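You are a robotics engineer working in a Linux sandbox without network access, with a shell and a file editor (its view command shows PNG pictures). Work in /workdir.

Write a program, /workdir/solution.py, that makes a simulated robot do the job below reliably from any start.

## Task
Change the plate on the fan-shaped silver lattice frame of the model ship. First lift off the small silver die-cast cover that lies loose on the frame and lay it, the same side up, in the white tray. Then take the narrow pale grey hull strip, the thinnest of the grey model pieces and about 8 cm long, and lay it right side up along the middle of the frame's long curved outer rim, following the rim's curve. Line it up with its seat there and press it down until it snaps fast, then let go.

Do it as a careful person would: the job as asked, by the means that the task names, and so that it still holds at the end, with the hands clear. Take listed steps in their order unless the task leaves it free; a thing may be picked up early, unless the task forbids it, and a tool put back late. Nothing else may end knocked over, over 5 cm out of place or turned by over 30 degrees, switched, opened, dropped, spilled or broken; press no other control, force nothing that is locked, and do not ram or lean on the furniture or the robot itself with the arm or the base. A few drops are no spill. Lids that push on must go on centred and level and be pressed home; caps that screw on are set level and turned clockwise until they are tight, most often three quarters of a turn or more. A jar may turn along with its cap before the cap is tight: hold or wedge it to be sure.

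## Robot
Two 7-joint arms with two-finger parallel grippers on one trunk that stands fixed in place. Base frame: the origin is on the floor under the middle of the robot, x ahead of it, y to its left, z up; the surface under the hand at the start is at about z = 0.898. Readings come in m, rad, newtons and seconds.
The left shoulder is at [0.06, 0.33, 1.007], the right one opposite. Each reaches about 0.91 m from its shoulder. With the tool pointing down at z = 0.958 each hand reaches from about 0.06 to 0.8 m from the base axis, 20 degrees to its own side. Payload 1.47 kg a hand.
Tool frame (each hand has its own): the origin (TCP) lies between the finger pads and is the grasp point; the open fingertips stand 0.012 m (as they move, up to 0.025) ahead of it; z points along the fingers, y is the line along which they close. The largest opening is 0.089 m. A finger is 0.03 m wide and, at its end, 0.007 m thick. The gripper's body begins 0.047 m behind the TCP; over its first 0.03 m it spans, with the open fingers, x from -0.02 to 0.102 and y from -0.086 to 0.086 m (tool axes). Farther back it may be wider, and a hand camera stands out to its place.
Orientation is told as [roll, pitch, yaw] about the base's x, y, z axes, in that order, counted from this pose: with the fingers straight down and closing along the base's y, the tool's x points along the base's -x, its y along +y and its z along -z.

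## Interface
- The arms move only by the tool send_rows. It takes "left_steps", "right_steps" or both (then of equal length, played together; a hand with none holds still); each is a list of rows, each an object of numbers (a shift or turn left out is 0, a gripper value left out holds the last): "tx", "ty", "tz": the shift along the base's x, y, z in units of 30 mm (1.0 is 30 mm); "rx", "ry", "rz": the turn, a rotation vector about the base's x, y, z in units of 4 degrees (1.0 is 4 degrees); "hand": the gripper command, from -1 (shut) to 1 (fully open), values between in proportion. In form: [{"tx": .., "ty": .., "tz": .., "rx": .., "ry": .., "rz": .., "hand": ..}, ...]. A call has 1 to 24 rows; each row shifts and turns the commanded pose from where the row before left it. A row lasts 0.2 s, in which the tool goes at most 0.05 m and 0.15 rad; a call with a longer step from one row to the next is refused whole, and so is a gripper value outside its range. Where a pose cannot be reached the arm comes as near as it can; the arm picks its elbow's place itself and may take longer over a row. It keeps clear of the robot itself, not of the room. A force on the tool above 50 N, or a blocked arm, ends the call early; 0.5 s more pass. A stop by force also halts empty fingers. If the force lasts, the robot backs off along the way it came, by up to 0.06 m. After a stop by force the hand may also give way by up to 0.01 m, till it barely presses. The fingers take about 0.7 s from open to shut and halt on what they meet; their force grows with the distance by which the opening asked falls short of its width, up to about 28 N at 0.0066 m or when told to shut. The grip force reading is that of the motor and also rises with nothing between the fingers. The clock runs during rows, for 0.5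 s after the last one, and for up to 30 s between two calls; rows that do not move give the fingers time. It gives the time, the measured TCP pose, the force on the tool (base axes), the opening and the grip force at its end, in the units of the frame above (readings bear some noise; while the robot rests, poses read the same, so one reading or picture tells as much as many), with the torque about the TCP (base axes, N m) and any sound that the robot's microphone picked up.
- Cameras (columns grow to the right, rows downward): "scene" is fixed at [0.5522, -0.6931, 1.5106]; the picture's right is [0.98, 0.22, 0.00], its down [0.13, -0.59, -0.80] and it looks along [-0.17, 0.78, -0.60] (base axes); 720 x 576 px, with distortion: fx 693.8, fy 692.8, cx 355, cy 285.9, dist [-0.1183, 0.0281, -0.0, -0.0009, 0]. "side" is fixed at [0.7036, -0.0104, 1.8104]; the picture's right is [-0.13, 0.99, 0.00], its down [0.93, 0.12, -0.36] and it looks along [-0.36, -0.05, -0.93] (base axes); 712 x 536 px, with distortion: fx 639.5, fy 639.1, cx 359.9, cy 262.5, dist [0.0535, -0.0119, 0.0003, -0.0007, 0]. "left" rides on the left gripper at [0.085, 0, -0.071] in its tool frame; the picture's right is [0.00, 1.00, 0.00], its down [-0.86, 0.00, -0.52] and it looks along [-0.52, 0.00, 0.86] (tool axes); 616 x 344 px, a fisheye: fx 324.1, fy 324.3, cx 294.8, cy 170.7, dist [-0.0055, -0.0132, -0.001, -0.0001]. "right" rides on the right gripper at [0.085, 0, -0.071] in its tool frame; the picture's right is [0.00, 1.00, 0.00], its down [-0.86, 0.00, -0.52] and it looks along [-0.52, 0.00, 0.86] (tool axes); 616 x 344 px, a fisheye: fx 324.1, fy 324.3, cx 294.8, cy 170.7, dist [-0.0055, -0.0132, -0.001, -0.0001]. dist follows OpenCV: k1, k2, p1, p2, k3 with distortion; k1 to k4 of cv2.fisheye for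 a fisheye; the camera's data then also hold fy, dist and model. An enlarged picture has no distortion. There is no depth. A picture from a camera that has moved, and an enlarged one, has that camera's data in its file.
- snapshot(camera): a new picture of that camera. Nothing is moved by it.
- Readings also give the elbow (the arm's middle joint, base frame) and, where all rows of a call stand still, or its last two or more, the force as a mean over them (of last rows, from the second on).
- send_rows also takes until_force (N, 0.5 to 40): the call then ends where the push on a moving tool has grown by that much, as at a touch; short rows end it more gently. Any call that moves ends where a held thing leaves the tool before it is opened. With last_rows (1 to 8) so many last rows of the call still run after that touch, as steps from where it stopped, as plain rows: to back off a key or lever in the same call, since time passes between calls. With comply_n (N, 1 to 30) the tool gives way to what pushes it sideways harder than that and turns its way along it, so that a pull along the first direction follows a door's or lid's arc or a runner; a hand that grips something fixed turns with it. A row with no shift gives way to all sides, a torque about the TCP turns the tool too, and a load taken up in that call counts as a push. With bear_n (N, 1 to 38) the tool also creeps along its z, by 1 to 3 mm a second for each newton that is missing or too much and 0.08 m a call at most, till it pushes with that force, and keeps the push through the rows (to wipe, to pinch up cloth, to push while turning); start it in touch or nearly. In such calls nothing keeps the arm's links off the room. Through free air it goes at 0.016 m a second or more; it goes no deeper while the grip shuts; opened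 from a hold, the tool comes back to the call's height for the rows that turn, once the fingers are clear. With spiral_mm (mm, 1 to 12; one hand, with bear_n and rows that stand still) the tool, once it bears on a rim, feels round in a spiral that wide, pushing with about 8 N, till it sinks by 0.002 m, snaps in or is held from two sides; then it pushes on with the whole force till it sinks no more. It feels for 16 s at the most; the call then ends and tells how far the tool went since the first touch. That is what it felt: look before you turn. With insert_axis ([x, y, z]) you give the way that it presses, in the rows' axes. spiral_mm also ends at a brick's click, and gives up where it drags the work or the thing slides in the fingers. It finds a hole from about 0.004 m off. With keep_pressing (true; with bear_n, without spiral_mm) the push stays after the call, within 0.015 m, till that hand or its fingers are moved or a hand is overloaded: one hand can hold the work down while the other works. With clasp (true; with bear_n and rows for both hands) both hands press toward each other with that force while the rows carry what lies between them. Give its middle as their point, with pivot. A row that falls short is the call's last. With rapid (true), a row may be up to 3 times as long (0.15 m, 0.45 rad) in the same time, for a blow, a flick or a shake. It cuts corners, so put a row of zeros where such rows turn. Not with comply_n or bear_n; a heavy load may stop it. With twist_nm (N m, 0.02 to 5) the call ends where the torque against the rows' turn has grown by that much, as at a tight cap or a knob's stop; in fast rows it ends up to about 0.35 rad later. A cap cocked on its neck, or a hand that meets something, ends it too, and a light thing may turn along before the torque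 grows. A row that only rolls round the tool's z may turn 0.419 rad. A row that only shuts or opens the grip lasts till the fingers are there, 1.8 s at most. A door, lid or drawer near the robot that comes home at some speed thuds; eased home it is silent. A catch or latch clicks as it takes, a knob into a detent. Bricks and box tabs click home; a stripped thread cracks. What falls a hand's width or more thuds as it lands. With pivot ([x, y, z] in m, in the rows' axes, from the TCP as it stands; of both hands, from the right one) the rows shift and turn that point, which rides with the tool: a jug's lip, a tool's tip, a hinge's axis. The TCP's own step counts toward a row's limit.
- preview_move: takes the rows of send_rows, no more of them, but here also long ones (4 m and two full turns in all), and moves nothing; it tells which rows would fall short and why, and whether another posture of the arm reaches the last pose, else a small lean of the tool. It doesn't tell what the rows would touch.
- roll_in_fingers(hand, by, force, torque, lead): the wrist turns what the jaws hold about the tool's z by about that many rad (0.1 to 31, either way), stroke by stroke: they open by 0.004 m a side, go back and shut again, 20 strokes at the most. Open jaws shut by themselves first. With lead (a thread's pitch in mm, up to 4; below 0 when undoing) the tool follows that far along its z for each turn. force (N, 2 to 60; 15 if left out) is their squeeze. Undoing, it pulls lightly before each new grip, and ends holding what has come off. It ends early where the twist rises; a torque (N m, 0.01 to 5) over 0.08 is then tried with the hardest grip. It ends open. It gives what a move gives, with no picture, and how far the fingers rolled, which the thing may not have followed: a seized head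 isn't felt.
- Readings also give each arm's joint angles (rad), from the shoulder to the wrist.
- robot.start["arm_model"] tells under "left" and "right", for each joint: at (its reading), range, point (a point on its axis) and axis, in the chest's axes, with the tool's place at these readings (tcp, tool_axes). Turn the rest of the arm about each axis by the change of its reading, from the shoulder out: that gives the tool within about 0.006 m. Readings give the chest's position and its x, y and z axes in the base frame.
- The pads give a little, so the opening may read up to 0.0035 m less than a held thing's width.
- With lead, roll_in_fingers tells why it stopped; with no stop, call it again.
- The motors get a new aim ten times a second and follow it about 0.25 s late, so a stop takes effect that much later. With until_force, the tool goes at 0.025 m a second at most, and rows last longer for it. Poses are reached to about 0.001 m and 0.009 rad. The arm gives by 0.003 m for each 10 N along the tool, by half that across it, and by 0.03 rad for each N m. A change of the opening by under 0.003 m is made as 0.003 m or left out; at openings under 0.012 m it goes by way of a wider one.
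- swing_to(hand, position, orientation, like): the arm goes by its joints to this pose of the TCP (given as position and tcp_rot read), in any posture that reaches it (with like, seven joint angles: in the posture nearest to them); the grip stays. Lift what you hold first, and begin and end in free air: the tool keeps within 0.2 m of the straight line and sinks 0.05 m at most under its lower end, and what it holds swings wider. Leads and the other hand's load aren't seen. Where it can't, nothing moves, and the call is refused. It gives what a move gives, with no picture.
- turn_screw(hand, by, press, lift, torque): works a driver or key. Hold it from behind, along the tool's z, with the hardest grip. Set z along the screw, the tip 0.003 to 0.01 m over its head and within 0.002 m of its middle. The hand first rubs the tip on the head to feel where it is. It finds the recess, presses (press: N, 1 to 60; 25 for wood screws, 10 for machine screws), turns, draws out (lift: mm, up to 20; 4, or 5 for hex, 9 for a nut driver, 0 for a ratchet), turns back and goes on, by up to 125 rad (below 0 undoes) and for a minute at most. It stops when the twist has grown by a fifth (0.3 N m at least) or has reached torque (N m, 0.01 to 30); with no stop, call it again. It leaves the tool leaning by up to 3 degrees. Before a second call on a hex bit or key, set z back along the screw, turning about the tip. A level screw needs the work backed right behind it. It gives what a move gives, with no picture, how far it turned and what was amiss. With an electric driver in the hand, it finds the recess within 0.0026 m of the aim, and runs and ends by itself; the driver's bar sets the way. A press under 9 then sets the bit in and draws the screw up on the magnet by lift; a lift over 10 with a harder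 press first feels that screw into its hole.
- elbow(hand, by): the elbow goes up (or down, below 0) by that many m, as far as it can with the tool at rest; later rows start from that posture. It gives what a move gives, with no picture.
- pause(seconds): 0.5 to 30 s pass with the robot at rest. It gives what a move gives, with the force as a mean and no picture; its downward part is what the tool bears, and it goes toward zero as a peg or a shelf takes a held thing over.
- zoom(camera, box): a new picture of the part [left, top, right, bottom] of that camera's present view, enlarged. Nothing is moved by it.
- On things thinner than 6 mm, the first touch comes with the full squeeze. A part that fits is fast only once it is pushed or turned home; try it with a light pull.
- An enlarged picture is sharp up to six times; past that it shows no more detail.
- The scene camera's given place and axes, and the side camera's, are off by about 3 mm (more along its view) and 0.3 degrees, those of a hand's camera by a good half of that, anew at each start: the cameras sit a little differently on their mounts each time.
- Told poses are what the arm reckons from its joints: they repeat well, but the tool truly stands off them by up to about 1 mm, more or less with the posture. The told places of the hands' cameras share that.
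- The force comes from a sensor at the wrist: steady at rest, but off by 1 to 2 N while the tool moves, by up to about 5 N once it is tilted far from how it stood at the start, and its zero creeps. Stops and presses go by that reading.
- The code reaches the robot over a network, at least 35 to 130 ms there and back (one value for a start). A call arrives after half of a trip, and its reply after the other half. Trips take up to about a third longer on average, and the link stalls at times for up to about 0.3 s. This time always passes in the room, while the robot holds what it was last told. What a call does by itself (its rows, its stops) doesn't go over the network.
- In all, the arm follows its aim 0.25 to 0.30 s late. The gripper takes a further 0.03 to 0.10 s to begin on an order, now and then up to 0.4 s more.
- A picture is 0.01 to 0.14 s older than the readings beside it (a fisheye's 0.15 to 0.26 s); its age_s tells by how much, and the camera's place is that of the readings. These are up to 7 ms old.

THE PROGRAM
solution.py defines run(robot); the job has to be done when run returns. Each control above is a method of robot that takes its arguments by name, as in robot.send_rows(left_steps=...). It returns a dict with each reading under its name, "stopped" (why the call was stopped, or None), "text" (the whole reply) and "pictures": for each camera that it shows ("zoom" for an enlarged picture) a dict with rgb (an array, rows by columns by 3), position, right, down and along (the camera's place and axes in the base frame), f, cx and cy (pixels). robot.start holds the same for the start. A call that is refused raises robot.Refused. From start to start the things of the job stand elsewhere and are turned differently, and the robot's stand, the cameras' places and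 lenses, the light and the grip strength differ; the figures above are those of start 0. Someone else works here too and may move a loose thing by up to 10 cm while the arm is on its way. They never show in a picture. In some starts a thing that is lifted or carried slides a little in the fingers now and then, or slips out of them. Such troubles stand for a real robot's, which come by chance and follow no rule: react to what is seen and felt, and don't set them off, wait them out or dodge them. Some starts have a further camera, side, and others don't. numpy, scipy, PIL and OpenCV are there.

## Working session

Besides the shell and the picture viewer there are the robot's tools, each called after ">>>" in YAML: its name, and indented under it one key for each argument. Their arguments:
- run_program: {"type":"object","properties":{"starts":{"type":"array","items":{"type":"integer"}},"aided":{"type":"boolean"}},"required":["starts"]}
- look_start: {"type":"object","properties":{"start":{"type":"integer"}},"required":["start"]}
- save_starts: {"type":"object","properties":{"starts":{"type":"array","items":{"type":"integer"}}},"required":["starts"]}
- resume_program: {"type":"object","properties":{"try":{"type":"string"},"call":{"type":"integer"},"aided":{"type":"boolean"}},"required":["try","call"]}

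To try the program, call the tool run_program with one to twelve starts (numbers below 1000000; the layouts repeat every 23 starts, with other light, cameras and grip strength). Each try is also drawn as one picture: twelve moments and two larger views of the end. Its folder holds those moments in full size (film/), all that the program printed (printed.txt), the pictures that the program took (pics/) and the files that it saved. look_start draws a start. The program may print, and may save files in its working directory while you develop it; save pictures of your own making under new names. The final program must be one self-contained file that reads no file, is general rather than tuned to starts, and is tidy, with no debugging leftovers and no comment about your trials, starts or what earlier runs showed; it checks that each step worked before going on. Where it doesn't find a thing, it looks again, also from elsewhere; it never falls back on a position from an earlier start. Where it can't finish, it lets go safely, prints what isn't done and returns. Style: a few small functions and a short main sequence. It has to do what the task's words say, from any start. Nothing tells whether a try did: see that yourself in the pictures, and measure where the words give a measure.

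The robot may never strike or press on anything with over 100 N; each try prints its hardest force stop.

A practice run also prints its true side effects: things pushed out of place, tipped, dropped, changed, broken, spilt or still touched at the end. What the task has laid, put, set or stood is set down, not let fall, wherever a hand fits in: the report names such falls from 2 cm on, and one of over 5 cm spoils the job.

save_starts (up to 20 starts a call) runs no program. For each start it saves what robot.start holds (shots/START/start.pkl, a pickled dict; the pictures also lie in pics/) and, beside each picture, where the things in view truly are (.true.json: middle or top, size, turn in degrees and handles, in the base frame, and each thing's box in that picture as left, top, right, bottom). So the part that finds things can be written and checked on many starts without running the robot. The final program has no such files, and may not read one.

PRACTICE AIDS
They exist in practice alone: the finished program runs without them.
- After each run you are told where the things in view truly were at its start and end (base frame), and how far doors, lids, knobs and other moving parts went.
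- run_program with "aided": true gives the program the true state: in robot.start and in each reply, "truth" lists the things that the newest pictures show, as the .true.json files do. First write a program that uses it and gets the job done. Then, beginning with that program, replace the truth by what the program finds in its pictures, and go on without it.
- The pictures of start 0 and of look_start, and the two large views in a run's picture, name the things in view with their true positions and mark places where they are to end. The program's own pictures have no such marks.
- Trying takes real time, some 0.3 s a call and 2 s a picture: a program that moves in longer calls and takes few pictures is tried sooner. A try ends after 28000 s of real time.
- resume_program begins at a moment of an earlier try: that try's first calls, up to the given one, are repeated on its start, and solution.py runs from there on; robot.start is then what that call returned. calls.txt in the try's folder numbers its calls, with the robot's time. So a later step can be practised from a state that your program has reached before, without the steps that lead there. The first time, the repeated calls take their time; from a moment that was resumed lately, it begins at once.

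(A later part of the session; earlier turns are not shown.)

>>> run_program:
  starts: [0,2,4,5,7,9,10,3]
  aided: true

```text
start 0: the program ran to its end; ended at 228 s after 173 calls; force stops 0; side effects: none; picture: runs/087_start0/film.png
truly, at the start (base frame, m): die-cast hull cover middle [0.451, -0.101, 0.912], turned -90.0 degrees; parts tray top [0.62, -0.05, 0.903], turned -90.0 degrees; metal ship frame middle [0.42, -0.1, 0.903], turned -90.0 degrees; narrow hull strip middle [0.349, 0.148, 0.899], turned -90.0 degrees; port frame screw middle [0.339, -0.056, 0.913], turned to -0.0 degrees (shut 0.0, open 3240.0); starboard frame screw middle [0.339, -0.144, 0.913], turned to -0.0 degrees (shut 0.0, open 3240.0); tweezers middle [0.596, 0.08, 0.905], turned -21.0 degrees; tweezers leg middle [0.591, 0.088, 0.905], turned to -0.0 degrees (shut 0.0, open 5.0); phone middle [0.595, 0.243, 0.906], turned -96.0 degrees; remote number 9 key middle [0.651, 0.16, 0.917], slid to -0.0 (shut 0.0, open 0.001); remote number 8 key middle [0.654, 0.17, 0.917], slid to -0.0 (shut 0.0, open 0.001); strip of black tape middle [0.549, -0.211, 0.9], turned -90.0 degrees; remote number 6 key middle [0.661, 0.157, 0.917], slid to -0.0 (shut 0.0, open 0.001); remote number 7 key middle [0.657, 0.181, 0.917], slid to -0.0 (shut 0.0, open 0.001); measuring cup middle [0.664, 0.11, 0.916], turned -90.0 degrees; remote number 5 key middle [0.664, 0.167, 0.917], slid to -0.0 (shut 0.0, open 0.001)
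truly, at the end (base frame, m): die-cast hull cover middle [0.62, -0.048, 0.909], turned 89.0 degrees; parts tray top [0.62, -0.05, 0.903], turned -90.0 degrees; metal ship frame middle [0.401, -0.096, 0.903], turned -90.0 degrees; narrow hull strip middle [0.518, -0.111, 0.899], turned -99.0 degrees; strip of black tape middle [0.549, -0.211, 0.9], turned -90.0 degrees; parts tray middle [0.62, -0.05, 0.91], turned -90.0 degrees; nipper handle middle [0.611, -0.227, 0.904], turned to -0.0 degrees (shut 0.0, open 16.0); sprue nippers middle [0.657, -0.23, 0.904], turned -106.0 degrees; starboard frame screw middle [0.321, -0.14, 0.913], turned to 0.0 degrees (shut 0.0, open 3240.0); port frame screw middle [0.321, -0.051, 0.913], turned to 0.0 degrees (shut 0.0, open 3240.0); tweezers middle [0.596, 0.08, 0.905], turned -21.0 degrees; large deck panel middle [0.715, -0.184, 0.905], turned -18.0 degrees; tweezers leg middle [0.591, 0.088, 0.905], turned to -0.0 degrees (shut 0.0, open 5.0); computer mouse middle [0.611, -0.337, 0.918], turned -78.0 degrees; small screw middle [0.771, -0.12, 0.906], turned 17.0 degrees; measuring cup middle [0.664, 0.11, 0.916], turned -90.0 degrees
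truly, parts that move: port frame screw turns from 0 (shut) to 3240 (open) degrees: -0 at the start, -0 to -0 on the way, 0 at the end; starboard frame screw turns from 0 (shut) to 3240 (open) degrees: -0 at the start, -0 to -0 on the way, 0 at the end; tweezers leg turns from 0 (shut) to 5 (open) degrees: -0 at the start, -0 to -0 on the way, -0 at the end; remote number 9 key slides from 0 (shut) to 1 (open) mm: -0 at the start, -0 to -0 on the way, -0 at the end; remote number 8 key slides from 0 (shut) to 1 (open) mm: -0 at the start, -0 to -0 on the way, -0 at the end; remote number 6 key slides from 0 (shut) to 1 (open) mm: -0 at the start, -0 to -0 on the way, -0 at the end; remote number 7 key slides from 0 (shut) to 1 (open) mm: -0 at the start, -0 to -0 on the way, -0 at the end; remote number 5 key slides from 0 (shut) to 1 (open) mm: -0 at the start, -0 to -0 on the way, -0 at the end
slips 0 short 0

start 2: the program ran to its end; ended at 374 s after 295 calls; force stops 1, the hardest at 50 N; side effects: none; picture: runs/087_start2/film.png
truly, at the start (base frame, m): die-cast hull cover middle [0.421, -0.193, 0.912], turned -90.0 degrees; parts tray top [0.67, -0.05, 0.903], turned -90.0 degrees; metal ship frame middle [0.39, -0.192, 0.903], turned -90.0 degrees; narrow hull strip middle [0.399, 0.148, 0.899], turned -90.0 degrees; starboard frame screw middle [0.309, -0.236, 0.913], turned to -0.0 degrees (shut 0.0, open 3240.0); port frame screw middle [0.309, -0.148, 0.913], turned to -0.0 degrees (shut 0.0, open 3240.0); tweezers middle [0.646, 0.08, 0.905], turned -21.0 degrees; tweezers leg middle [0.641, 0.088, 0.905], turned to -0.0 degrees (shut 0.0, open 5.0); phone middle [0.645, 0.243, 0.906], turned -96.0 degrees; parts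 tray middle [0.67, -0.05, 0.91], turned -90.0 degrees; remote number 9 key middle [0.701, 0.16, 0.917], slid to -0.0 (shut 0.0, open 0.001); measuring cup middle [0.714, 0.11, 0.916], turned -90.0 degrees; remote number 8 key middle [0.704, 0.17, 0.917], slid to -0.0 (shut 0.0, open 0.001); remote number 6 key middle [0.711, 0.157, 0.917], slid to -0.0 (shut 0.0, open 0.001); remote number 7 key middle [0.707, 0.181, 0.917], slid to -0.0 (shut 0.0, open 0.001); remote number 5 key middle [0.714, 0.167, 0.917], slid to -0.0 (shut 0.0, open 0.001)
truly, at the end (base frame, m): die-cast hull cover middle [0.664, -0.047, 0.909], turned -91.0 degrees; parts tray top [0.67, -0.05, 0.903], turned -90.0 degrees; metal ship frame middle [0.375, -0.189, 0.903], turned -90.0 degrees; narrow hull strip middle [0.421, -0.156, 0.908], turned -88.0 degrees; port frame screw middle [0.295, -0.144, 0.913], turned to 0.0 degrees (shut 0.0, open 3240.0); starboard frame screw middle [0.294, -0.233, 0.913], turned to 0.0 degrees (shut 0.0, open 3240.0); strip of black tape middle [0.599, -0.211, 0.9], turned -90.0 degrees; nipper handle middle [0.661, -0.227, 0.904], turned to -0.0 degrees (shut 0.0, open 16.0); parts tray middle [0.67, -0.05, 0.91], turned -90.0 degrees; computer mouse middle [0.661, -0.337, 0.918], turned -78.0 degrees; sprue nippers middle [0.707, -0.23, 0.904], turned -106.0 degrees; tweezers middle [0.646, 0.08, 0.905], turned -21.0 degrees; tweezers leg middle [0.641, 0.088, 0.905], turned to -0.0 degrees (shut 0.0, open 5.0); bridge deck middle [0.398, 0.663, 0.907], turned -90.0 degrees; window insert middle [0.649, -0.402, 0.901], turned -19.0 degrees; large deck panel middle [0.765, -0.184, 0.905], turned -18.0 degrees
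truly, parts that move: starboard frame screw turns from 0 (shut) to 3240 (open) degrees: -0 at the start, -0 to -0 on the way, 0 at the end; port frame screw turns from 0 (shut) to 3240 (open) degrees: -0 at the start, -0 to -0 on the way, 0 at the end; tweezers leg turns from 0 (shut) to 5 (open) degrees: -0 at the start, -0 to -0 on the way, -0 at the end; remote number 9 key slides from 0 (shut) to 1 (open) mm: -0 at the start, -0 to -0 on the way, -0 at the end; remote number 8 key slides from 0 (shut) to 1 (open) mm: -0 at the start, -0 to -0 on the way, -0 at the end; remote number 6 key slides from 0 (shut) to 1 (open) mm: -0 at the start, -0 to -0 on the way, -0 at the end; remote number 7 key slides from 0 (shut) to 1 (open) mm: -0 at the start, -0 to -0 on the way, -0 at the end; remote number 5 key slides from 0 (shut) to 1 (open) mm: -0 at the start, -0 to -0 on the way, -0 at the end
slips 1 short 0

start 4: the program ran to its end; ended at 215 s after 191 calls; force stops 0; side effects: spine strip tipped; picture: runs/087_start4/film.png
truly, at the start (base frame, m): die-cast hull cover middle [0.421, -0.161, 0.912], turned -90.0 degrees; parts tray top [0.67, 0.0, 0.903], turned -90.0 degrees; metal ship frame middle [0.39, -0.16, 0.903], turned -90.0 degrees; narrow hull strip middle [0.399, 0.198, 0.899], turned -90.0 degrees; strip of black tape middle [0.599, -0.161, 0.9], turned -90.0 degrees; nipper handle middle [0.661, -0.177, 0.904], turned to -0.0 degrees (shut 0.0, open 16.0); tweezers middle [0.646, 0.13, 0.905], turned -21.0 degrees; tweezers leg middle [0.641, 0.138, 0.905], turned to -0.0 degrees (shut 0.0, open 5.0); computer mouse middle [0.661, -0.287, 0.918], turned -78.0 degrees; parts tray middle [0.67, 0.0, 0.91], turned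 -90.0 degrees; sprue nippers middle [0.707, -0.18, 0.904], turned -106.0 degrees; phone middle [0.645, 0.293, 0.906], turned -96.0 degrees; remote number 9 key middle [0.701, 0.21, 0.917], slid to -0.0 (shut 0.0, open 0.001); measuring cup middle [0.714, 0.16, 0.916], turned -90.0 degrees; model holder stand middle [0.61, -0.442, 0.93], turned -90.0 degrees; remote number 8 key middle [0.704, 0.22, 0.917], slid to -0.0 (shut 0.0, open 0.001)
truly, at the end (base frame, m): die-cast hull cover middle [0.669, 0.0, 0.909], turned 89.0 degrees; parts tray top [0.67, 0.0, 0.903], turned -90.0 degrees; metal ship frame middle [0.391, -0.16, 0.903], turned -90.0 degrees; narrow hull strip middle [0.477, -0.168, 0.913], turned -92.0 degrees; strip of black tape middle [0.599, -0.161, 0.9], turned -90.0 degrees; starboard frame screw middle [0.31, -0.204, 0.913], turned to 0.0 degrees (shut 0.0, open 3240.0); port frame screw middle [0.31, -0.116, 0.913], turned to 0.0 degrees (shut 0.0, open 3240.0); nipper handle middle [0.661, -0.177, 0.904], turned to -0.0 degrees (shut 0.0, open 16.0); computer mouse middle [0.661, -0.287, 0.918], turned -78.0 degrees; sprue nippers middle [0.707, -0.18, 0.904], turned -106.0 degrees; window insert middle [0.649, -0.352, 0.901], turned -19.0 degrees; parts tray middle [0.67, 0.0, 0.91], turned -90.0 degrees; window insert middle [0.659, -0.353, 0.901], turned -7.0 degrees; window insert middle [0.676, -0.348, 0.901], turned -86.0 degrees; window insert middle [0.684, -0.338, 0.901], turned -40.0 degrees; window insert middle [0.669, -0.358, 0.901], turned -63.0 degrees
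truly, parts that move: nipper handle turns from 0 (shut) to 16 (open) degrees: -0 at the start, -0 to -0 on the way, -0 at the end; tweezers leg turns from 0 (shut) to 5 (open) degrees: -0 at the start, -0 to -0 on the way, -0 at the end; remote number 9 key slides from 0 (shut) to 1 (open) mm: -0 at the start, -0 to -0 on the way, -0 at the end; remote number 8 key slides from 0 (shut) to 1 (open) mm: -0 at the start, -0 to -0 on the way, -0 at the end; work light key slides from 0 (shut) to 1 (open) mm: -0 at the start, -0 to -0 on the way, -0 at the end; port frame screw turns from 0 (shut) to 3240 (open) degrees: -0 at the start, -0 to -0 on the way, 0 at the end; starboard frame screw turns from 0 (shut) to 3240 (open) degrees: -0 at the start, -0 to -0 on the way, 0 at the end; torch button slides from 0 (shut) to 2 (open) mm: -0 at the start, -0 to -0 on the way, -0 at the end
slips 0 short 0

start 5: the program ran to its end; ended at 248 s after 182 calls; force stops 0; side effects: spine strip tipped; picture: runs/087_start5/film.png
truly, at the start (base frame, m): die-cast hull cover middle [0.496, -0.051, 0.912], turned -90.0 degrees; parts tray top [0.67, 0.0, 0.903], turned -90.0 degrees; metal ship frame middle [0.465, -0.05, 0.903], turned -90.0 degrees; narrow hull strip middle [0.399, 0.198, 0.899], turned -90.0 degrees; strip of black tape middle [0.599, -0.161, 0.9], turned -90.0 degrees; tweezers middle [0.646, 0.13, 0.905], turned -21.0 degrees; tweezers leg middle [0.641, 0.138, 0.905], turned to -0.0 degrees (shut 0.0, open 5.0); nipper handle middle [0.661, -0.177, 0.904], turned to -0.0 degrees (shut 0.0, open 16.0); phone middle [0.645, 0.293, 0.906], turned -96.0 degrees; computer mouse middle [0.661, -0.287, 0.918], turned -78.0 degrees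; parts tray middle [0.67, 0.0, 0.91], turned -90.0 degrees
truly, at the end (base frame, m): die-cast hull cover middle [0.664, 0.002, 0.909], turned -92.0 degrees; parts tray top [0.67, 0.0, 0.903], turned -90.0 degrees; metal ship frame middle [0.446, -0.055, 0.903], turned -90.0 degrees; narrow hull strip middle [0.574, -0.048, 0.899], turned -81.0 degrees; parts tray middle [0.67, 0.0, 0.91], turned -90.0 degrees; strip of black tape middle [0.599, -0.161, 0.9], turned -90.0 degrees; nipper handle middle [0.661, -0.177, 0.904], turned to -0.0 degrees (shut 0.0, open 16.0); tweezers middle [0.646, 0.13, 0.905], turned -21.0 degrees; sprue nippers middle [0.707, -0.18, 0.904], turned -106.0 degrees; tweezers leg middle [0.641, 0.138, 0.905], turned to -0.0 degrees (shut 0.0, open 5.0); large deck panel middle [0.765, -0.134, 0.905], turned -18.0 degrees; port frame screw middle [0.366, -0.01, 0.913], turned to 0.0 degrees (shut 0.0, open 3240.0); starboard frame screw middle [0.366, -0.099, 0.913], turned to 0.0 degrees (shut 0.0, open 3240.0); starboard screw shank middle [0.366, -0.099, 0.911], slid to 0.0 (shut 0.0, open 0.004); small screw middle [0.821, -0.07, 0.906], turned 17.0 degrees; measuring cup middle [0.714, 0.16, 0.916], turned -90.0 degrees
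truly, parts that move: tweezers leg turns from 0 (shut) to 5 (open) degrees: -0 at the start, -0 to -0 on the way, -0 at the end; nipper handle turns from 0 (shut) to 16 (open) degrees: -0 at the start, -0 to -0 on the way, -0 at the end; work light key slides from 0 (shut) to 1 (open) mm: -0 at the start, -0 to -0 on the way, -0 at the end; lamp remote key slides from 0 (shut) to 1 (open) mm: -0 at the start, -0 to -0 on the way, -0 at the end; work light dimmer key slides from 0 (shut) to 1 (open) mm: -0 at the start, -0 to -0 on the way, -0 at the end; remote number 9 key slides from 0 (shut) to 1 (open) mm: -0 at the start, -0 to -0 on the way, -0 at the end; port frame screw turns from 0 (shut) to 3240 (open) degrees: -0 at the start, -0 to -0 on the way, 0 at the end; starboard frame screw turns from 0 (shut) to 3240 (open) degrees: -0 at the start, -0 to -0 on the way, 0 at the end
slips 0 short 0

start 7: the program ran to its end; ended at 297 s after 240 calls; force stops 1, the hardest at 50 N; side effects: none; picture: runs/087_start7/film.png
truly, at the start (base frame, m): die-cast hull cover middle [0.319, -0.151, 0.912], turned -90.0 degrees; parts tray top [0.62, -0.1, 0.903], turned -90.0 degrees; metal ship frame middle [0.288, -0.15, 0.903], turned -90.0 degrees; starboard frame screw middle [0.207, -0.194, 0.913], turned to -0.0 degrees (shut 0.0, open 3240.0); narrow hull strip middle [0.349, 0.098, 0.899], turned -90.0 degrees; strip of black tape middle [0.549, -0.261, 0.9], turned -90.0 degrees; port frame screw middle [0.207, -0.106, 0.913], turned to -0.0 degrees (shut 0.0, open 3240.0); nipper handle middle [0.611, -0.277, 0.904], turned to -0.0 degrees (shut 0.0, open 16.0); computer mouse middle [0.611, -0.387, 0.918], turned -78.0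 degrees; tweezers leg middle [0.591, 0.038, 0.905], turned to -0.0 degrees (shut 0.0, open 5.0); tweezers middle [0.596, 0.03, 0.905], turned -21.0 degrees; phone middle [0.595, 0.193, 0.906], turned -96.0 degrees; window insert middle [0.599, -0.452, 0.901], turned -19.0 degrees; sprue nippers middle [0.657, -0.28, 0.904], turned -106.0 degrees; window insert middle [0.609, -0.453, 0.901], turned -7.0 degrees; model holder stand middle [0.56, -0.542, 0.93], turned -90.0 degrees
truly, at the end (base frame, m): die-cast hull cover middle [0.625, -0.101, 0.909], turned 89.0 degrees; parts tray top [0.62, -0.1, 0.903], turned -90.0 degrees; metal ship frame middle [0.298, -0.149, 0.903], turned -90.0 degrees; narrow hull strip middle [0.378, -0.15, 0.907], turned -91.0 degrees; port frame screw middle [0.218, -0.105, 0.913], turned to 0.0 degrees (shut 0.0, open 3240.0); starboard frame screw middle [0.218, -0.193, 0.913], turned to 0.0 degrees (shut 0.0, open 3240.0); strip of black tape middle [0.549, -0.261, 0.9], turned -90.0 degrees; parts tray middle [0.62, -0.1, 0.91], turned -90.0 degrees; nipper handle middle [0.611, -0.277, 0.904], turned to -0.0 degrees (shut 0.0, open 16.0); tweezers middle [0.596, 0.03, 0.905], turned -21.0 degrees; tweezers leg middle [0.591, 0.038, 0.905], turned to -0.0 degrees (shut 0.0, open 5.0); bridge deck middle [0.348, 0.613, 0.907], turned -90.0 degrees; white charging plug middle [0.527, 0.469, 0.9], turned 180.0 degrees; work light key middle [0.573, 0.443, 0.936], slid to -0.0 (shut 0.0, open 0.001); sprue nippers middle [0.657, -0.28, 0.904], turned -106.0 degrees; pipette middle [0.543, 0.408, 0.905], turned 8.0 degrees
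truly, parts that move: starboard frame screw turns from 0 (shut) to 3240 (open) degrees: -0 at the start, -0 to -0 on the way, 0 at the end; port frame screw turns from 0 (shut) to 3240 (open) degrees: -0 at the start, -0 to -0 on the way, 0 at the end; nipper handle turns from 0 (shut) to 16 (open) degrees: -0 at the start, -0 to -0 on the way, -0 at the end; tweezers leg turns from 0 (shut) to 5 (open) degrees: -0 at the start, -0 to -0 on the way, -0 at the end; work light key slides from 0 (shut) to 1 (open) mm: -0 at the start, -0 to -0 on the way, -0 at the end; work light dimmer key slides from 0 (shut) to 1 (open) mm: -0 at the start, -0 to -0 on the way, -0 at the end; remote number 9 key slides from 0 (shut) to 1 (open) mm: -0 at the start, -0 to -0 on the way, -0 at the end; remote number 6 key slides from 0 (shut) to 1 (open) mm: -0 at the start, -0 to -0 on the way, -0 at the end
slips 1 short 0

start 9: the program ran to its end; ended at 290 s after 217 calls; force stops 0; side effects: none; picture: runs/087_start9/film.png
truly, at the start (base frame, m): die-cast hull cover middle [0.48, -0.101, 0.912], turned -90.0 degrees; parts tray top [0.67, -0.05, 0.903], turned -90.0 degrees; metal ship frame middle [0.449, -0.1, 0.903], turned -90.0 degrees; narrow hull strip middle [0.399, 0.148, 0.899], turned -90.0 degrees; tweezers middle [0.646, 0.08, 0.905], turned -21.0 degrees; tweezers leg middle [0.641, 0.088, 0.905], turned to -0.0 degrees (shut 0.0, open 5.0); strip of black tape middle [0.599, -0.211, 0.9], turned -90.0 degrees; phone middle [0.645, 0.243, 0.906], turned -96.0 degrees; cable clip middle [0.607, 0.355, 0.906], turned -62.0 degrees; remote number 9 key middle [0.701, 0.16, 0.917], slid to -0.0 (shut 0.0, open 0.001); remote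 number 8 key middle [0.704, 0.17, 0.917], slid to -0.0 (shut 0.0, open 0.001); remote number 7 key middle [0.707, 0.181, 0.917], slid to -0.0 (shut 0.0, open 0.001); remote number 6 key middle [0.711, 0.157, 0.917], slid to -0.0 (shut 0.0, open 0.001); remote number 5 key middle [0.714, 0.167, 0.917], slid to -0.0 (shut 0.0, open 0.001); measuring cup middle [0.714, 0.11, 0.916], turned -90.0 degrees; nipper handle middle [0.661, -0.227, 0.904], turned to -0.0 degrees (shut 0.0, open 16.0)
truly, at the end (base frame, m): die-cast hull cover middle [0.674, -0.056, 0.909], turned 89.0 degrees; parts tray top [0.67, -0.05, 0.903], turned -90.0 degrees; metal ship frame middle [0.449, -0.1, 0.903], turned -90.0 degrees; narrow hull strip middle [0.568, -0.114, 0.899], turned -98.0 degrees; strip of black tape middle [0.599, -0.211, 0.9], turned -90.0 degrees; parts tray middle [0.67, -0.05, 0.91], turned -90.0 degrees; nipper handle middle [0.661, -0.227, 0.904], turned to -0.0 degrees (shut 0.0, open 16.0); sprue nippers middle [0.707, -0.23, 0.904], turned -106.0 degrees; starboard frame screw middle [0.368, -0.144, 0.913], turned to 0.0 degrees (shut 0.0, open 3240.0); tweezers middle [0.646, 0.08, 0.905], turned -21.0 degrees; large deck panel middle [0.765, -0.184, 0.905], turned -18.0 degrees; port frame screw middle [0.368, -0.056, 0.913], turned to 0.0 degrees (shut 0.0, open 3240.0); tweezers leg middle [0.641, 0.088, 0.905], turned to -0.0 degrees (shut 0.0, open 5.0); computer mouse middle [0.661, -0.337, 0.918], turned -78.0 degrees; small screw middle [0.821, -0.12, 0.906], turned 17.0 degrees; small screw middle [0.822, -0.129, 0.906], turned -57.0 degrees
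truly, parts that move: tweezers leg turns from 0 (shut) to 5 (open) degrees: -0 at the start, -0 to -0 on the way, -0 at the end; remote number 9 key slides from 0 (shut) to 1 (open) mm: -0 at the start, -0 to -0 on the way, -0 at the end; remote number 8 key slides from 0 (shut) to 1 (open) mm: -0 at the start, -0 to -0 on the way, -0 at the end; remote number 7 key slides from 0 (shut) to 1 (open) mm: -0 at the start, -0 to -0 on the way, -0 at the end; remote number 6 key slides from 0 (shut) to 1 (open) mm: -0 at the start, -0 to -0 on the way, -0 at the end; remote number 5 key slides from 0 (shut) to 1 (open) mm: -0 at the start, -0 to -0 on the way, -0 at the end; nipper handle turns from 0 (shut) to 16 (open) degrees: -0 at the start, -0 to -0 on the way, -0 at the end; work light key slides from 0 (shut) to 1 (open) mm: -0 at the start, -0 to -0 on the way, -0 at the end
slips 0 short 0

start 10: the program ran to its end; ended at 177 s after 157 calls; force stops 0; side effects: spine strip tipped; picture: runs/087_start10/film.png
truly, at the start (base frame, m): die-cast hull cover middle [0.458, -0.051, 0.912], turned -90.0 degrees; parts tray top [0.67, 0.0, 0.903], turned -90.0 degrees; metal ship frame middle [0.427, -0.05, 0.903], turned -90.0 degrees; narrow hull strip middle [0.399, 0.198, 0.899], turned -90.0 degrees; strip of black tape middle [0.599, -0.161, 0.9], turned -90.0 degrees; tweezers middle [0.646, 0.13, 0.905], turned -21.0 degrees; tweezers leg middle [0.641, 0.138, 0.905], turned to -0.0 degrees (shut 0.0, open 5.0); nipper handle middle [0.661, -0.177, 0.904], turned to -0.0 degrees (shut 0.0, open 16.0); phone middle [0.645, 0.293, 0.906], turned -96.0 degrees; parts tray middle [0.67, 0.0, 0.91], turned -90.0 degrees; computer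 mouse middle [0.661, -0.287, 0.918], turned -78.0 degrees; remote number 9 key middle [0.701, 0.211, 0.917], slid to -0.0 (shut 0.0, open 0.001); cable clip middle [0.607, 0.405, 0.906], turned -62.0 degrees; remote number 8 key middle [0.704, 0.221, 0.917], slid to -0.0 (shut 0.0, open 0.001); remote number 7 key middle [0.707, 0.231, 0.917], slid to -0.0 (shut 0.0, open 0.001); sprue nippers middle [0.707, -0.18, 0.904], turned -106.0 degrees
truly, at the end (base frame, m): die-cast hull cover middle [0.668, 0.001, 0.909], turned -91.0 degrees; parts tray top [0.67, 0.0, 0.903], turned -90.0 degrees; metal ship frame middle [0.427, -0.05, 0.903], turned -90.0 degrees; narrow hull strip middle [0.533, -0.062, 0.903], turned -95.0 degrees; strip of black tape middle [0.599, -0.161, 0.9], turned -90.0 degrees; parts tray middle [0.67, 0.0, 0.91], turned -90.0 degrees; nipper handle middle [0.661, -0.177, 0.904], turned to -0.0 degrees (shut 0.0, open 16.0); starboard frame screw middle [0.346, -0.094, 0.913], turned to 0.0 degrees (shut 0.0, open 3240.0); port frame screw middle [0.346, -0.006, 0.913], turned to 0.0 degrees (shut 0.0, open 3240.0); sprue nippers middle [0.707, -0.18, 0.904], turned -106.0 degrees; tweezers middle [0.646, 0.13, 0.905], turned -21.0 degrees; tweezers leg middle [0.641, 0.138, 0.905], turned to -0.0 degrees (shut 0.0, open 5.0); large deck panel middle [0.765, -0.134, 0.905], turned -18.0 degrees; computer mouse middle [0.661, -0.287, 0.918], turned -78.0 degrees; measuring cup middle [0.714, 0.16, 0.916], turned -90.0 degrees; small screw middle [0.822, -0.079, 0.906], turned -57.0 degrees
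truly, parts that move: tweezers leg turns from 0 (shut) to 5 (open) degrees: -0 at the start, -0 to -0 on the way, -0 at the end; nipper handle turns from 0 (shut) to 16 (open) degrees: -0 at the start, -0 to -0 on the way, -0 at the end; remote number 9 key slides from 0 (shut) to 1 (open) mm: -0 at the start, -0 to -0 on the way, -0 at the end; remote number 8 key slides from 0 (shut) to 1 (open) mm: -0 at the start, -0 to -0 on the way, -0 at the end; remote number 7 key slides from 0 (shut) to 1 (open) mm: -0 at the start, -0 to -0 on the way, -0 at the end; work light key slides from 0 (shut) to 1 (open) mm: -0 at the start, -0 to -0 on the way, -0 at the end; port frame screw turns from 0 (shut) to 3240 (open) degrees: -0 at the start, -0 to -0 on the way, 0 at the end; starboard frame screw turns from 0 (shut) to 3240 (open) degrees: -0 at the start, -0 to -0 on the way, 0 at the end
slips 0 short 0

start 3: the program ran to its end; ended at 629 s after 436 calls; force stops 0; side effects: spine strip tipped; picture: runs/087_start3/film.png
truly, at the start (base frame, m): die-cast hull cover middle [0.511, -0.101, 0.912], turned -90.0 degrees; parts tray top [0.72, -0.05, 0.903], turned -90.0 degrees; metal ship frame middle [0.48, -0.1, 0.903], turned -90.0 degrees; narrow hull strip middle [0.449, 0.148, 0.899], turned -90.0 degrees; strip of black tape middle [0.649, -0.211, 0.9], turned -90.0 degrees; nipper handle middle [0.711, -0.227, 0.904], turned to -0.0 degrees (shut 0.0, open 16.0); parts tray middle [0.72, -0.05, 0.91], turned -90.0 degrees; tweezers middle [0.696, 0.08, 0.905], turned -21.0 degrees; tweezers leg middle [0.691, 0.088, 0.905], turned to -0.0 degrees (shut 0.0, open 5.0)
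truly, at the end (base frame, m): die-cast hull cover middle [0.722, -0.057, 0.909], turned 91.0 degrees; parts tray top [0.72, -0.05, 0.903], turned -90.0 degrees; metal ship frame middle [0.426, -0.091, 0.903], turned -91.0 degrees; narrow hull strip middle [0.483, -0.094, 0.908], turned -93.0 degrees; port frame screw middle [0.346, -0.046, 0.913], turned to 0.0 degrees (shut 0.0, open 3240.0); starboard frame screw middle [0.346, -0.134, 0.913], turned to 0.0 degrees (shut 0.0, open 3240.0); strip of black tape middle [0.649, -0.211, 0.9], turned -90.0 degrees; parts tray middle [0.72, -0.05, 0.91], turned -90.0 degrees; nipper handle middle [0.711, -0.227, 0.904], turned to -0.0 degrees (shut 0.0, open 16.0); tweezers middle [0.696, 0.08, 0.905], turned -21.0 degrees; tweezers leg middle [0.691, 0.088, 0.905], turned to -0.0 degrees (shut 0.0, open 5.0); sprue nippers middle [0.757, -0.23, 0.904], turned -106.0 degrees; computer mouse middle [0.711, -0.337, 0.918], turned -78.0 degrees; large deck panel middle [0.815, -0.184, 0.905], turned -18.0 degrees; measuring cup middle [0.764, 0.11, 0.916], turned -90.0 degrees; bridge deck middle [0.448, 0.663, 0.907], turned -90.0 degrees
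truly, parts that move: nipper handle turns from 0 (shut) to 16 (open) degrees: -0 at the start, -0 to -0 on the way, -0 at the end; tweezers leg turns from 0 (shut) to 5 (open) degrees: -0 at the start, -0 to -0 on the way, -0 at the end; work light key slides from 0 (shut) to 1 (open) mm: -0 at the start, -0 to -0 on the way, -0 at the end; remote number 9 key slides from 0 (shut) to 1 (open) mm: -0 at the start, -0 to -0 on the way, -0 at the end; port frame screw turns from 0 (shut) to 3240 (open) degrees: -0 at the start, -0 to -0 on the way, 0 at the end; starboard frame screw turns from 0 (shut) to 3240 (open) degrees: -0 at the start, -0 to -0 on the way, 0 at the end; torch button slides from 0 (shut) to 2 (open) mm: -0 at the start, -0 to -0 on the way, -0 at the end; remote number 8 key slides from 0 (shut) to 1 (open) mm: -0 at the start, -0 to -0 on the way, -0 at the end
slips 3 short 0
```

```bash
cd /workdir; for d in runs/087_*; do echo "== $d"; grep -v "^drop" $d/res.txt; done
```

```text
== runs/087_start0
  58 try0 (9,-10,1|-93,0) under - c 0 z9.9 op6.8 MISSED
  75 try1 (9,-10,1|-93,0) ROOM frame [492. -96.]
  94 try2 (28,-15,1|-93,0) under - c 0 z1.9 op5.9 MISSED
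  110 try3 (27,-15,1|-93,0) under - c 0 z1.9 op5.9 MISSED
  126 try4 (27,-15,1|-96,0) under - c 0 z1.6 op5.6 MISSED
  142 try5 (25,-13,1|-98,0) under - c 0 z1.7 op5.2 MISSED
  158 try6 (25,-13,1|-98,0) under - c 0 z1.9 op4.3 MISSED
GIVEN UP
== runs/087_start10
  67 try0 (15,-11,5|-95,90)  MISSED
  80 try1 (15,-11,5|-95,90)  MISSED
  93 try2 (15,-11,5|-95,90)  MISSED
  106 try3 (15,-11,5|-95,90)  MISSED
  119 try4 (15,-11,5|-95,90)  MISSED
  132 try5 (15,-11,5|-95,90)  MISSED
  145 try6 (15,-11,5|-95,90)  MISSED
GIVEN UP
== runs/087_start2
  70 try0 (30,-2,1|-90,178) under - c 0 z0.0 op9.4 up HOME
  108 try0 (10,-11,1|-90,178) under - c 0 z10.3 op5.9 MISSED
  124 try1 (9,-11,1|-90,178) ROOM frame [ 464. -190.]
  143 try2 (27,-13,1|-90,178) under - c 0 z1.5 op7.0 up HOME
  181 try0 (-48,32,10|-84,14) under -36..31 c 6 z10.9 op5.5 MISSED
  197 try1 (-47,32,10|-84,14) under -36..32 c -12 z11.4 op5.9 MISSED
  213 try2 (-44,33,10|-84,14) under -30..32 c 21 z11.0 op5.5 MISSED
  229 try3 (-44,32,10|-84,14) under -35..34 c -3 z10.3 op6.2 MISSED
  246 try4 (-44,32,10|-86,14) under -36..33 c 27 z11.5 op5.5 MISSED
  262 try5 (-44,32,10|-86,14) under -30..32 c -9 z10.6 op5.1 MISSED
  279 try6 (-44,33,10|-87,14) under -29..32 c 3 z10.3 op6.2 MISSED
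GIVEN UP
== runs/087_start3
  67 try0 (-32,-1,9|-90,12) under -5..1 c 24 z0.4 op9.2 up HOME
  103 try0 (-33,64,10|-92,178) under -2..6 c 3 z8.5 op9.2 up HOME
  142 try0 (7,-2,1|-91,178) under - c 0 z9.9 op5.6 MISSED
  158 try1 (7,-2,1|-91,178) ROOM frame [552. -97.]
  177 try2 (25,-5,1|-91,178) under - c 0 z2.1 op5.2 MISSED
  193 try3 (18,-4,1|-92,178) ROOM frame [534. -94.]
  212 try4 (36,-7,1|-92,178) under - c 0 z-0.7 op9.2 up HOME
  250 try0 (-9,-13,11|-86,169) under -17..35 c 24 z8.8 op6.8 up HOME
  287 try0 (-21,43,6|-101,167) under -34..-16 c -27 z8.7 op8.4 up HOME
  326 try0 (20,-3,1|-76,178) under - c 24 z-0.5 op6.8 up HOME
  364 try0 (14,-5,1|-92,178) under - c 0 z8.9 op5.6 MISSED
  380 try1 (14,-5,1|-92,178) ROOM frame [516. -93.]
  399 try2 (32,-5,1|-92,178) under - c 0 z-0.6 op9.2 up HOME
== runs/087_start4
  59 try0 (-43,-2,9|-91,12) under -4..3 c 0 z8.8 op9.0 up HOME
  98 try0 (-1,-9,11|-95,9) under -34..35 c -12 z8.9 op5.1 MISSED
  114 try1 (-4,-8,15|-92,90)  MISSED
  127 try2 (-4,-8,15|-92,90)  MISSED
  140 try3 (-4,-8,15|-92,90)  MISSED
  153 try4 (-4,-8,15|-92,90)  MISSED
  166 try5 (-4,-8,15|-92,90)  MISSED
  179 try6 (-4,-8,15|-92,90)  MISSED
GIVEN UP
== runs/087_start5
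  66 try0 (17,2,1|-86,178) under - c 0 z2.1 op5.0 MISSED
  82 try1 (19,2,1|-84,178) ROOM frame [536. -55.]
  101 try2 (38,6,1|-84,178) under - c 0 z2.3 op5.3 MISSED
  117 try3 (39,6,1|-84,178) under - c 0 z2.4 op5.6 MISSED
  134 try4 (38,6,1|-85,178) under - c 0 z2.4 op5.9 MISSED
  150 try5 (39,6,1|-88,178) under - c 0 z2.4 op6.9 MISSED
  167 try6 (40,6,1|-85,178) under - c 0 z2.4 op5.9 MISSED
GIVEN UP
== runs/087_start7
  72 try0 (-22,-11,8|-95,167) under -12..-4 c -18 z9.9 op8.8 up MISSED
  90 try1 (-22,144,1|-71,178) under - c -21 z0.3 op6.8 up HOME
  128 try0 (-18,1,9|-93,12) under -8..0 c -39 z7.8 op5.6 MISSED
  144 try1 (-15,0,9|-96,12) under -7..0 c -42 z8.2 op6.0 MISSED
  160 try2 (-13,-1,9|-98,12) under -7..35 c -36 z8.4 op5.6 MISSED
  176 try3 (-12,-1,9|-89,12) under -6..0 c -6 z10.0 op6.4 MISSED
  192 try4 (-10,-1,9|-91,12) under -7..0 c -12 z9.8 op5.6 MISSED
  209 try5 (-10,0,9|-90,12) under -7..0 c -24 z10.1 op5.6 MISSED
  225 try6 (-10,-1,9|-91,12) under -6..0 c -6 z10.6 op4.4 MISSED
GIVEN UP
== runs/087_start9
  65 try0 (-26,5,9|-101,17) under -13..-5 c -18 z8.3 op9.2 up MISSED
  105 try0 (29,-13,1|-97,0) under - c 0 z1.7 op5.2 MISSED
  121 try1 (27,-13,1|-98,0) under - c 0 z1.8 op5.6 MISSED
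  137 try2 (28,-13,1|-97,0) under - c 0 z1.7 op6.3 MISSED
  153 try3 (28,-13,1|-97,0) under - c 0 z1.8 op5.6 MISSED
  169 try4 (28,-13,1|-98,0) under - c 0 z1.7 op6.7 MISSED
  186 try5 (30,-13,1|-98,0) under - c 0 z1.7 op5.2 MISSED
  202 try6 (28,-13,1|-98,0) under - c 0 z1.7 op5.2 MISSED
GIVEN UP
```

```bash
cd /workdir; sed -n '/^181 /,/^214 /p' runs/087_start2/log.txt | grep -E "TRUE|touch_down|findZ|fit frame|send<open|##" | cut -c1-190; echo; sed -n '/^177 /,/^194 /p' runs/087_start3/log.txt | grep -E "TRUE|touch_down|findZ|fit frame|send<open|##" | cut -c1-190; echo; sed -n '/^143 /,/^160 /p' runs/087_start2/log.txt | grep -E "TRUE|touch_down|findZ|fit frame|send<open|##" | cut -c1-190; grep -h "50 N" runs/087_*/log.txt | cut -c1-170
```

```text
182 249.7 R send<open n=1  p=[418.9, -151.7, 1018.5] rot=[-0.1, -0.3, 99.4] F=[-0.1, 0.3, -0.1] op=23.8 g=0  
      findZ strip (388.9 -185.2 899.4 | 0.64 -18.42 -91.04) 0.57 0.39
      findZ UPT (388.4 -181.8 898.6 | 1.11 18.32 91.56) 0.46 0.45
      findZg strip (414.7 -154.4 912.7 | 0.11 0.69 5.83) 0.72 0.24
      findZg UPT (415.1 -156.9 910.6 | 3.49 1.50 7.96) 0.54 0.21
      fit frame (463.5 -190.0 907.0 | 0.00 0.00 0.00) -> (463.1 -187.8 907.4 | 0.17 -0.11 -0.07) 0.69
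186 252.3 R send<open n=1  p=[415.5, -158.2, 955.4] rot=[0.3, 0.3, 96.3] F=[-0.1, 0.4, 0.1] op=18.7 g=0  
188 256.5 R send<touch_down n=24 {'until_force': 2.5} p=[412.3, -148.5, 932.4] rot=[0.0, -0.3, 95.8] F=[-0.3, 0.4, 0.3] op=18.7 g=0 STOP the force on t 
189 257.7 R send<touch_down n=20 {'until_force': 2.5} p=[412.1, -148.7, 932.4] rot=[0.0, -0.3, 95.8] F=[-0.4, 0.4, 0.3] op=18.7 g=0 STOP the force on t 
191 260.5 R send<open n=1  p=[412.3, -148.5, 933.9] rot=[-0.5, 0.3, 95.8] F=[-0.4, 0.0, 2.6] op=5.5 g=0 STOP the force on the tool passed its limit at 50 N (the readings are from after the s
      TRUE metal ship frame ([0.374, -0.19, 0.903], -90.0, 0)
      TRUE narrow hull strip ([0.417, -0.158, 0.908], -84.0, 15)
##   181 try0 (-48,32,10|-84,14) under -36..31 c 6 z10.9 op5.5 MISSED
192 262.2 R send<open n=1  p=[412.5, -148.5, 935.1] rot=[-0.4, 0.2, 95.8] F=[-0.3, 0.2, 0.1] op=14.4 g=0  
      TRUE narrow hull strip ([0.417, -0.158, 0.908], -84.0, 14)
195 265.8 R send<open n=1  p=[412.5, -148.5, 982.6] rot=[-0.5, 0.2, 95.8] F=[-0.5, 0.4, 0.1] op=88.9 g=0  
198 268.1 R send<open n=1  p=[412.1, -148.3, 1018.1] rot=[0.1, -0.1, 95.8] F=[-0.3, 0.3, -0.1] op=24.2 g=0  
      findZ strip (390.4 -186.3 899.7 | -0.98 -18.89 -90.03) 0.56 0.40
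      findZ UPT (391.0 -182.8 898.6 | 0.71 18.46 91.13) 0.44 0.43
      findZg strip (415.9 -155.7 912.6 | -2.52 1.57 6.29) 0.84 0.17
      findZg UPT (416.1 -157.1 909.8 | 3.38 0.47 8.51) 0.56 0.19
      fit frame (464.5 -190.0 907.0 | 0.00 0.00 0.00) -> (462.2 -188.7 907.5 | 0.11 -0.02 -0.15) 0.68
202 270.7 R send<open n=1  p=[417.2, -157.6, 955.5] rot=[0.1, -0.1, 95.8] F=[-0.4, 0.3, 0.1] op=18.7 g=0  
204 275.2 R send<touch_down n=24 {'until_force': 2.5} p=[415.3, -168.3, 932.1] rot=[0.2, -0.1, 96.2] F=[-0.7, 0.2, 0.9] op=18.7 g=0 STOP the force on t 
205 276.5 R send<touch_down n=19 {'until_force': 2.5} p=[415.6, -168.2, 932.1] rot=[0.1, -0.1, 96.2] F=[-0.5, 0.1, 0.9] op=18.7 g=0 STOP the force on t 
207 279.0 R send<open n=1  p=[415.5, -167.9, 934.4] rot=[0.2, 0.4, 96.3] F=[-1.4, 0.3, 2.2] op=5.9 g=0 STOP the held thing left the tool; the commanded pose is now the measured one 
      TRUE narrow hull strip ([0.42, -0.157, 0.908], -84.0, 11)
##   197 try1 (-47,32,10|-84,14) under -36..32 c -12 z11.4 op5.9 MISSED
208 279.9 R send<open n=1  p=[415.5, -167.9, 934.3] rot=[0.2, 0.4, 96.3] F=[-0.2, 0.3, 0.1] op=14.8 g=0  
      TRUE narrow hull strip ([0.42, -0.157, 0.908], -84.0, 14)
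211 283.5 R send<open n=1  p=[415.8, -168.0, 983.0] rot=[0.1, 0.3, 96.3] F=[-0.4, 0.3, 0.3] op=88.9 g=0  
214 285.8 R send<open n=1  p=[415.8, -168.3, 1017.6] rot=[-0.1, 0.0, 96.4] F=[-0.5, 0.4, 0.1] op=23.8 g=0  

178 254.6 R send<open n=1  p=[467.5, -96.9, 1017.4] rot=[0.1, 0.1, 179.9] F=[0.3, -0.4, -0.4] op=23.6 g=0  
      findZ strip (574.4 -101.3 903.6 | 0.05 -1.07 176.84) 0.73 0.57
      findZ UPT (574.6 -97.5 903.9 | -1.20 1.93 178.72) 0.89 0.44
      fit frame (552.5 -97.0 907.0 | 0.00 0.00 0.00) -> (549.8 -96.1 909.5 | -0.10 -0.01 -0.48) 0.60
182 259.4 R send<open n=1  p=[578.0, -102.8, 955.7] rot=[-0.3, -0.3, -91.2] F=[0.2, -0.4, -0.1] op=18.4 g=0  
184 265.6 R send<touch_down n=24 {'until_force': 2.5} p=[576.8, -97.3, 923.9] rot=[0.1, 0.1, -91.2] F=[0.1, -0.4, 0.2] op=18.4 g=0 STOP the force on t 
185 266.9 R send<touch_down n=11 {'until_force': 2.5} p=[576.9, -97.3, 923.9] rot=[0.1, 0.1, -91.2] F=[0.0, -0.4, 0.0] op=18.4 g=0 STOP the force on t 
187 269.3 R send<open n=1  p=[576.4, -98.0, 925.1] rot=[0.1, 0.2, -91.2] F=[-0.2, -0.4, 1.0] op=5.2 g=0 STOP the held thing left the tool; the commanded pose is now the measured one 
      TRUE narrow hull strip ([0.572, -0.102, 0.899], -92.0, 178)
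##   177 try2 (25,-5,1|-91,178) under - c 0 z2.1 op5.2 MISSED
188 270.4 R send<open n=1  p=[576.3, -98.0, 924.9] rot=[0.0, 0.2, -91.2] F=[0.2, -0.3, -0.4] op=14.0 g=0  
      TRUE narrow hull strip ([0.571, -0.102, 0.899], -92.0, 178)
191 274.4 R send<open n=1  p=[576.4, -98.2, 982.9] rot=[0.1, 0.2, -91.2] F=[0.1, -0.2, -0.2] op=88.8 g=0  
194 277.0 R send<open n=1  p=[576.3, -98.0, 1018.0] rot=[0.1, 0.2, -91.2] F=[0.1, -0.2, -0.3] op=24.0 g=0  

144 194.4 R send<open n=1  p=[382.0, -189.6, 1017.9] rot=[-0.1, 0.0, 179.8] F=[-0.3, 0.5, 0.0] op=24.6 g=0  
      findZ strip (487.0 -203.5 900.3 | 0.24 1.26 177.89) 0.67 0.41
      findZ UPT (487.1 -199.7 900.2 | 0.82 1.32 179.78) 0.89 0.41
      fit frame (463.5 -190.0 907.0 | 0.00 0.00 0.00) -> (462.9 -188.5 907.8 | 0.00 0.21 -0.29) 0.65
148 198.8 R send<open n=1  p=[491.3, -203.8, 955.7] rot=[0.0, -0.1, 90.2] F=[-0.1, 0.4, 0.2] op=19.5 g=0  
150 204.7 R send<touch_down n=24 {'until_force': 2.5} p=[489.5, -199.5, 924.5] rot=[0.0, -0.1, 89.7] F=[-0.3, 0.3, 0.2] op=19.5 g=0 STOP the force on t 
151 206.0 R send<touch_down n=12 {'until_force': 2.5} p=[488.9, -199.7, 924.4] rot=[0.0, -0.1, 89.7] F=[-0.3, 0.5, 0.3] op=19.5 g=1 STOP the force on t 
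153 208.0 R send<open n=1  p=[489.1, -199.7, 924.5] rot=[0.0, -0.1, 89.7] F=[-0.2, 0.2, 1.5] op=7.0 g=17  
      TRUE narrow hull strip ([0.488, -0.204, 0.899], -91.0, 179)
      TRUE narrow hull strip ([0.488, -0.204, 0.918], -91.0, 179)
      TRUE narrow hull strip ([0.409, 0.147, 0.918], -94.0, 179)
156 218.6 R send<touch_down n=24 {'until_force': 2.5} p=[409.4, 152.1, 924.4] rot=[0.2, 0.1, 86.7] F=[-0.5, 0.3, 0.8] op=6.6 g=17 STOP the force on t 
      TRUE narrow hull strip ([0.408, 0.147, 0.899], -94.0, 179)
157 220.0 R send<touch_down n=12 {'until_force': 2.5} p=[409.4, 152.0, 924.3] rot=[0.3, 0.1, 86.7] F=[-0.3, 0.3, 0.8] op=6.6 g=16 STOP the force on t 
158 221.0 R send<open n=1  p=[409.4, 152.0, 924.2] rot=[0.3, 0.1, 86.7] F=[-0.1, 0.6, 0.3] op=16.0 g=0  
      TRUE narrow hull strip ([0.407, 0.147, 0.899], -95.0, 178)
191 260.5 R send<open n=1  p=[412.3, -148.5, 933.9] rot=[-0.5, 0.3, 95.8] F=[-0.4, 0.0, 2.6] op=5.5 g=0 STOP the force on the tool passed its limit at 50 N (the readings 
235 291.7 R send<open n=1  p=[376.5, -148.0, 933.6] rot=[-0.1, -0.3, -90.9] F=[0.3, 1.0, 2.0] op=4.4 g=0 STOP the force on the tool passed its limit at 50 N (the readings
```

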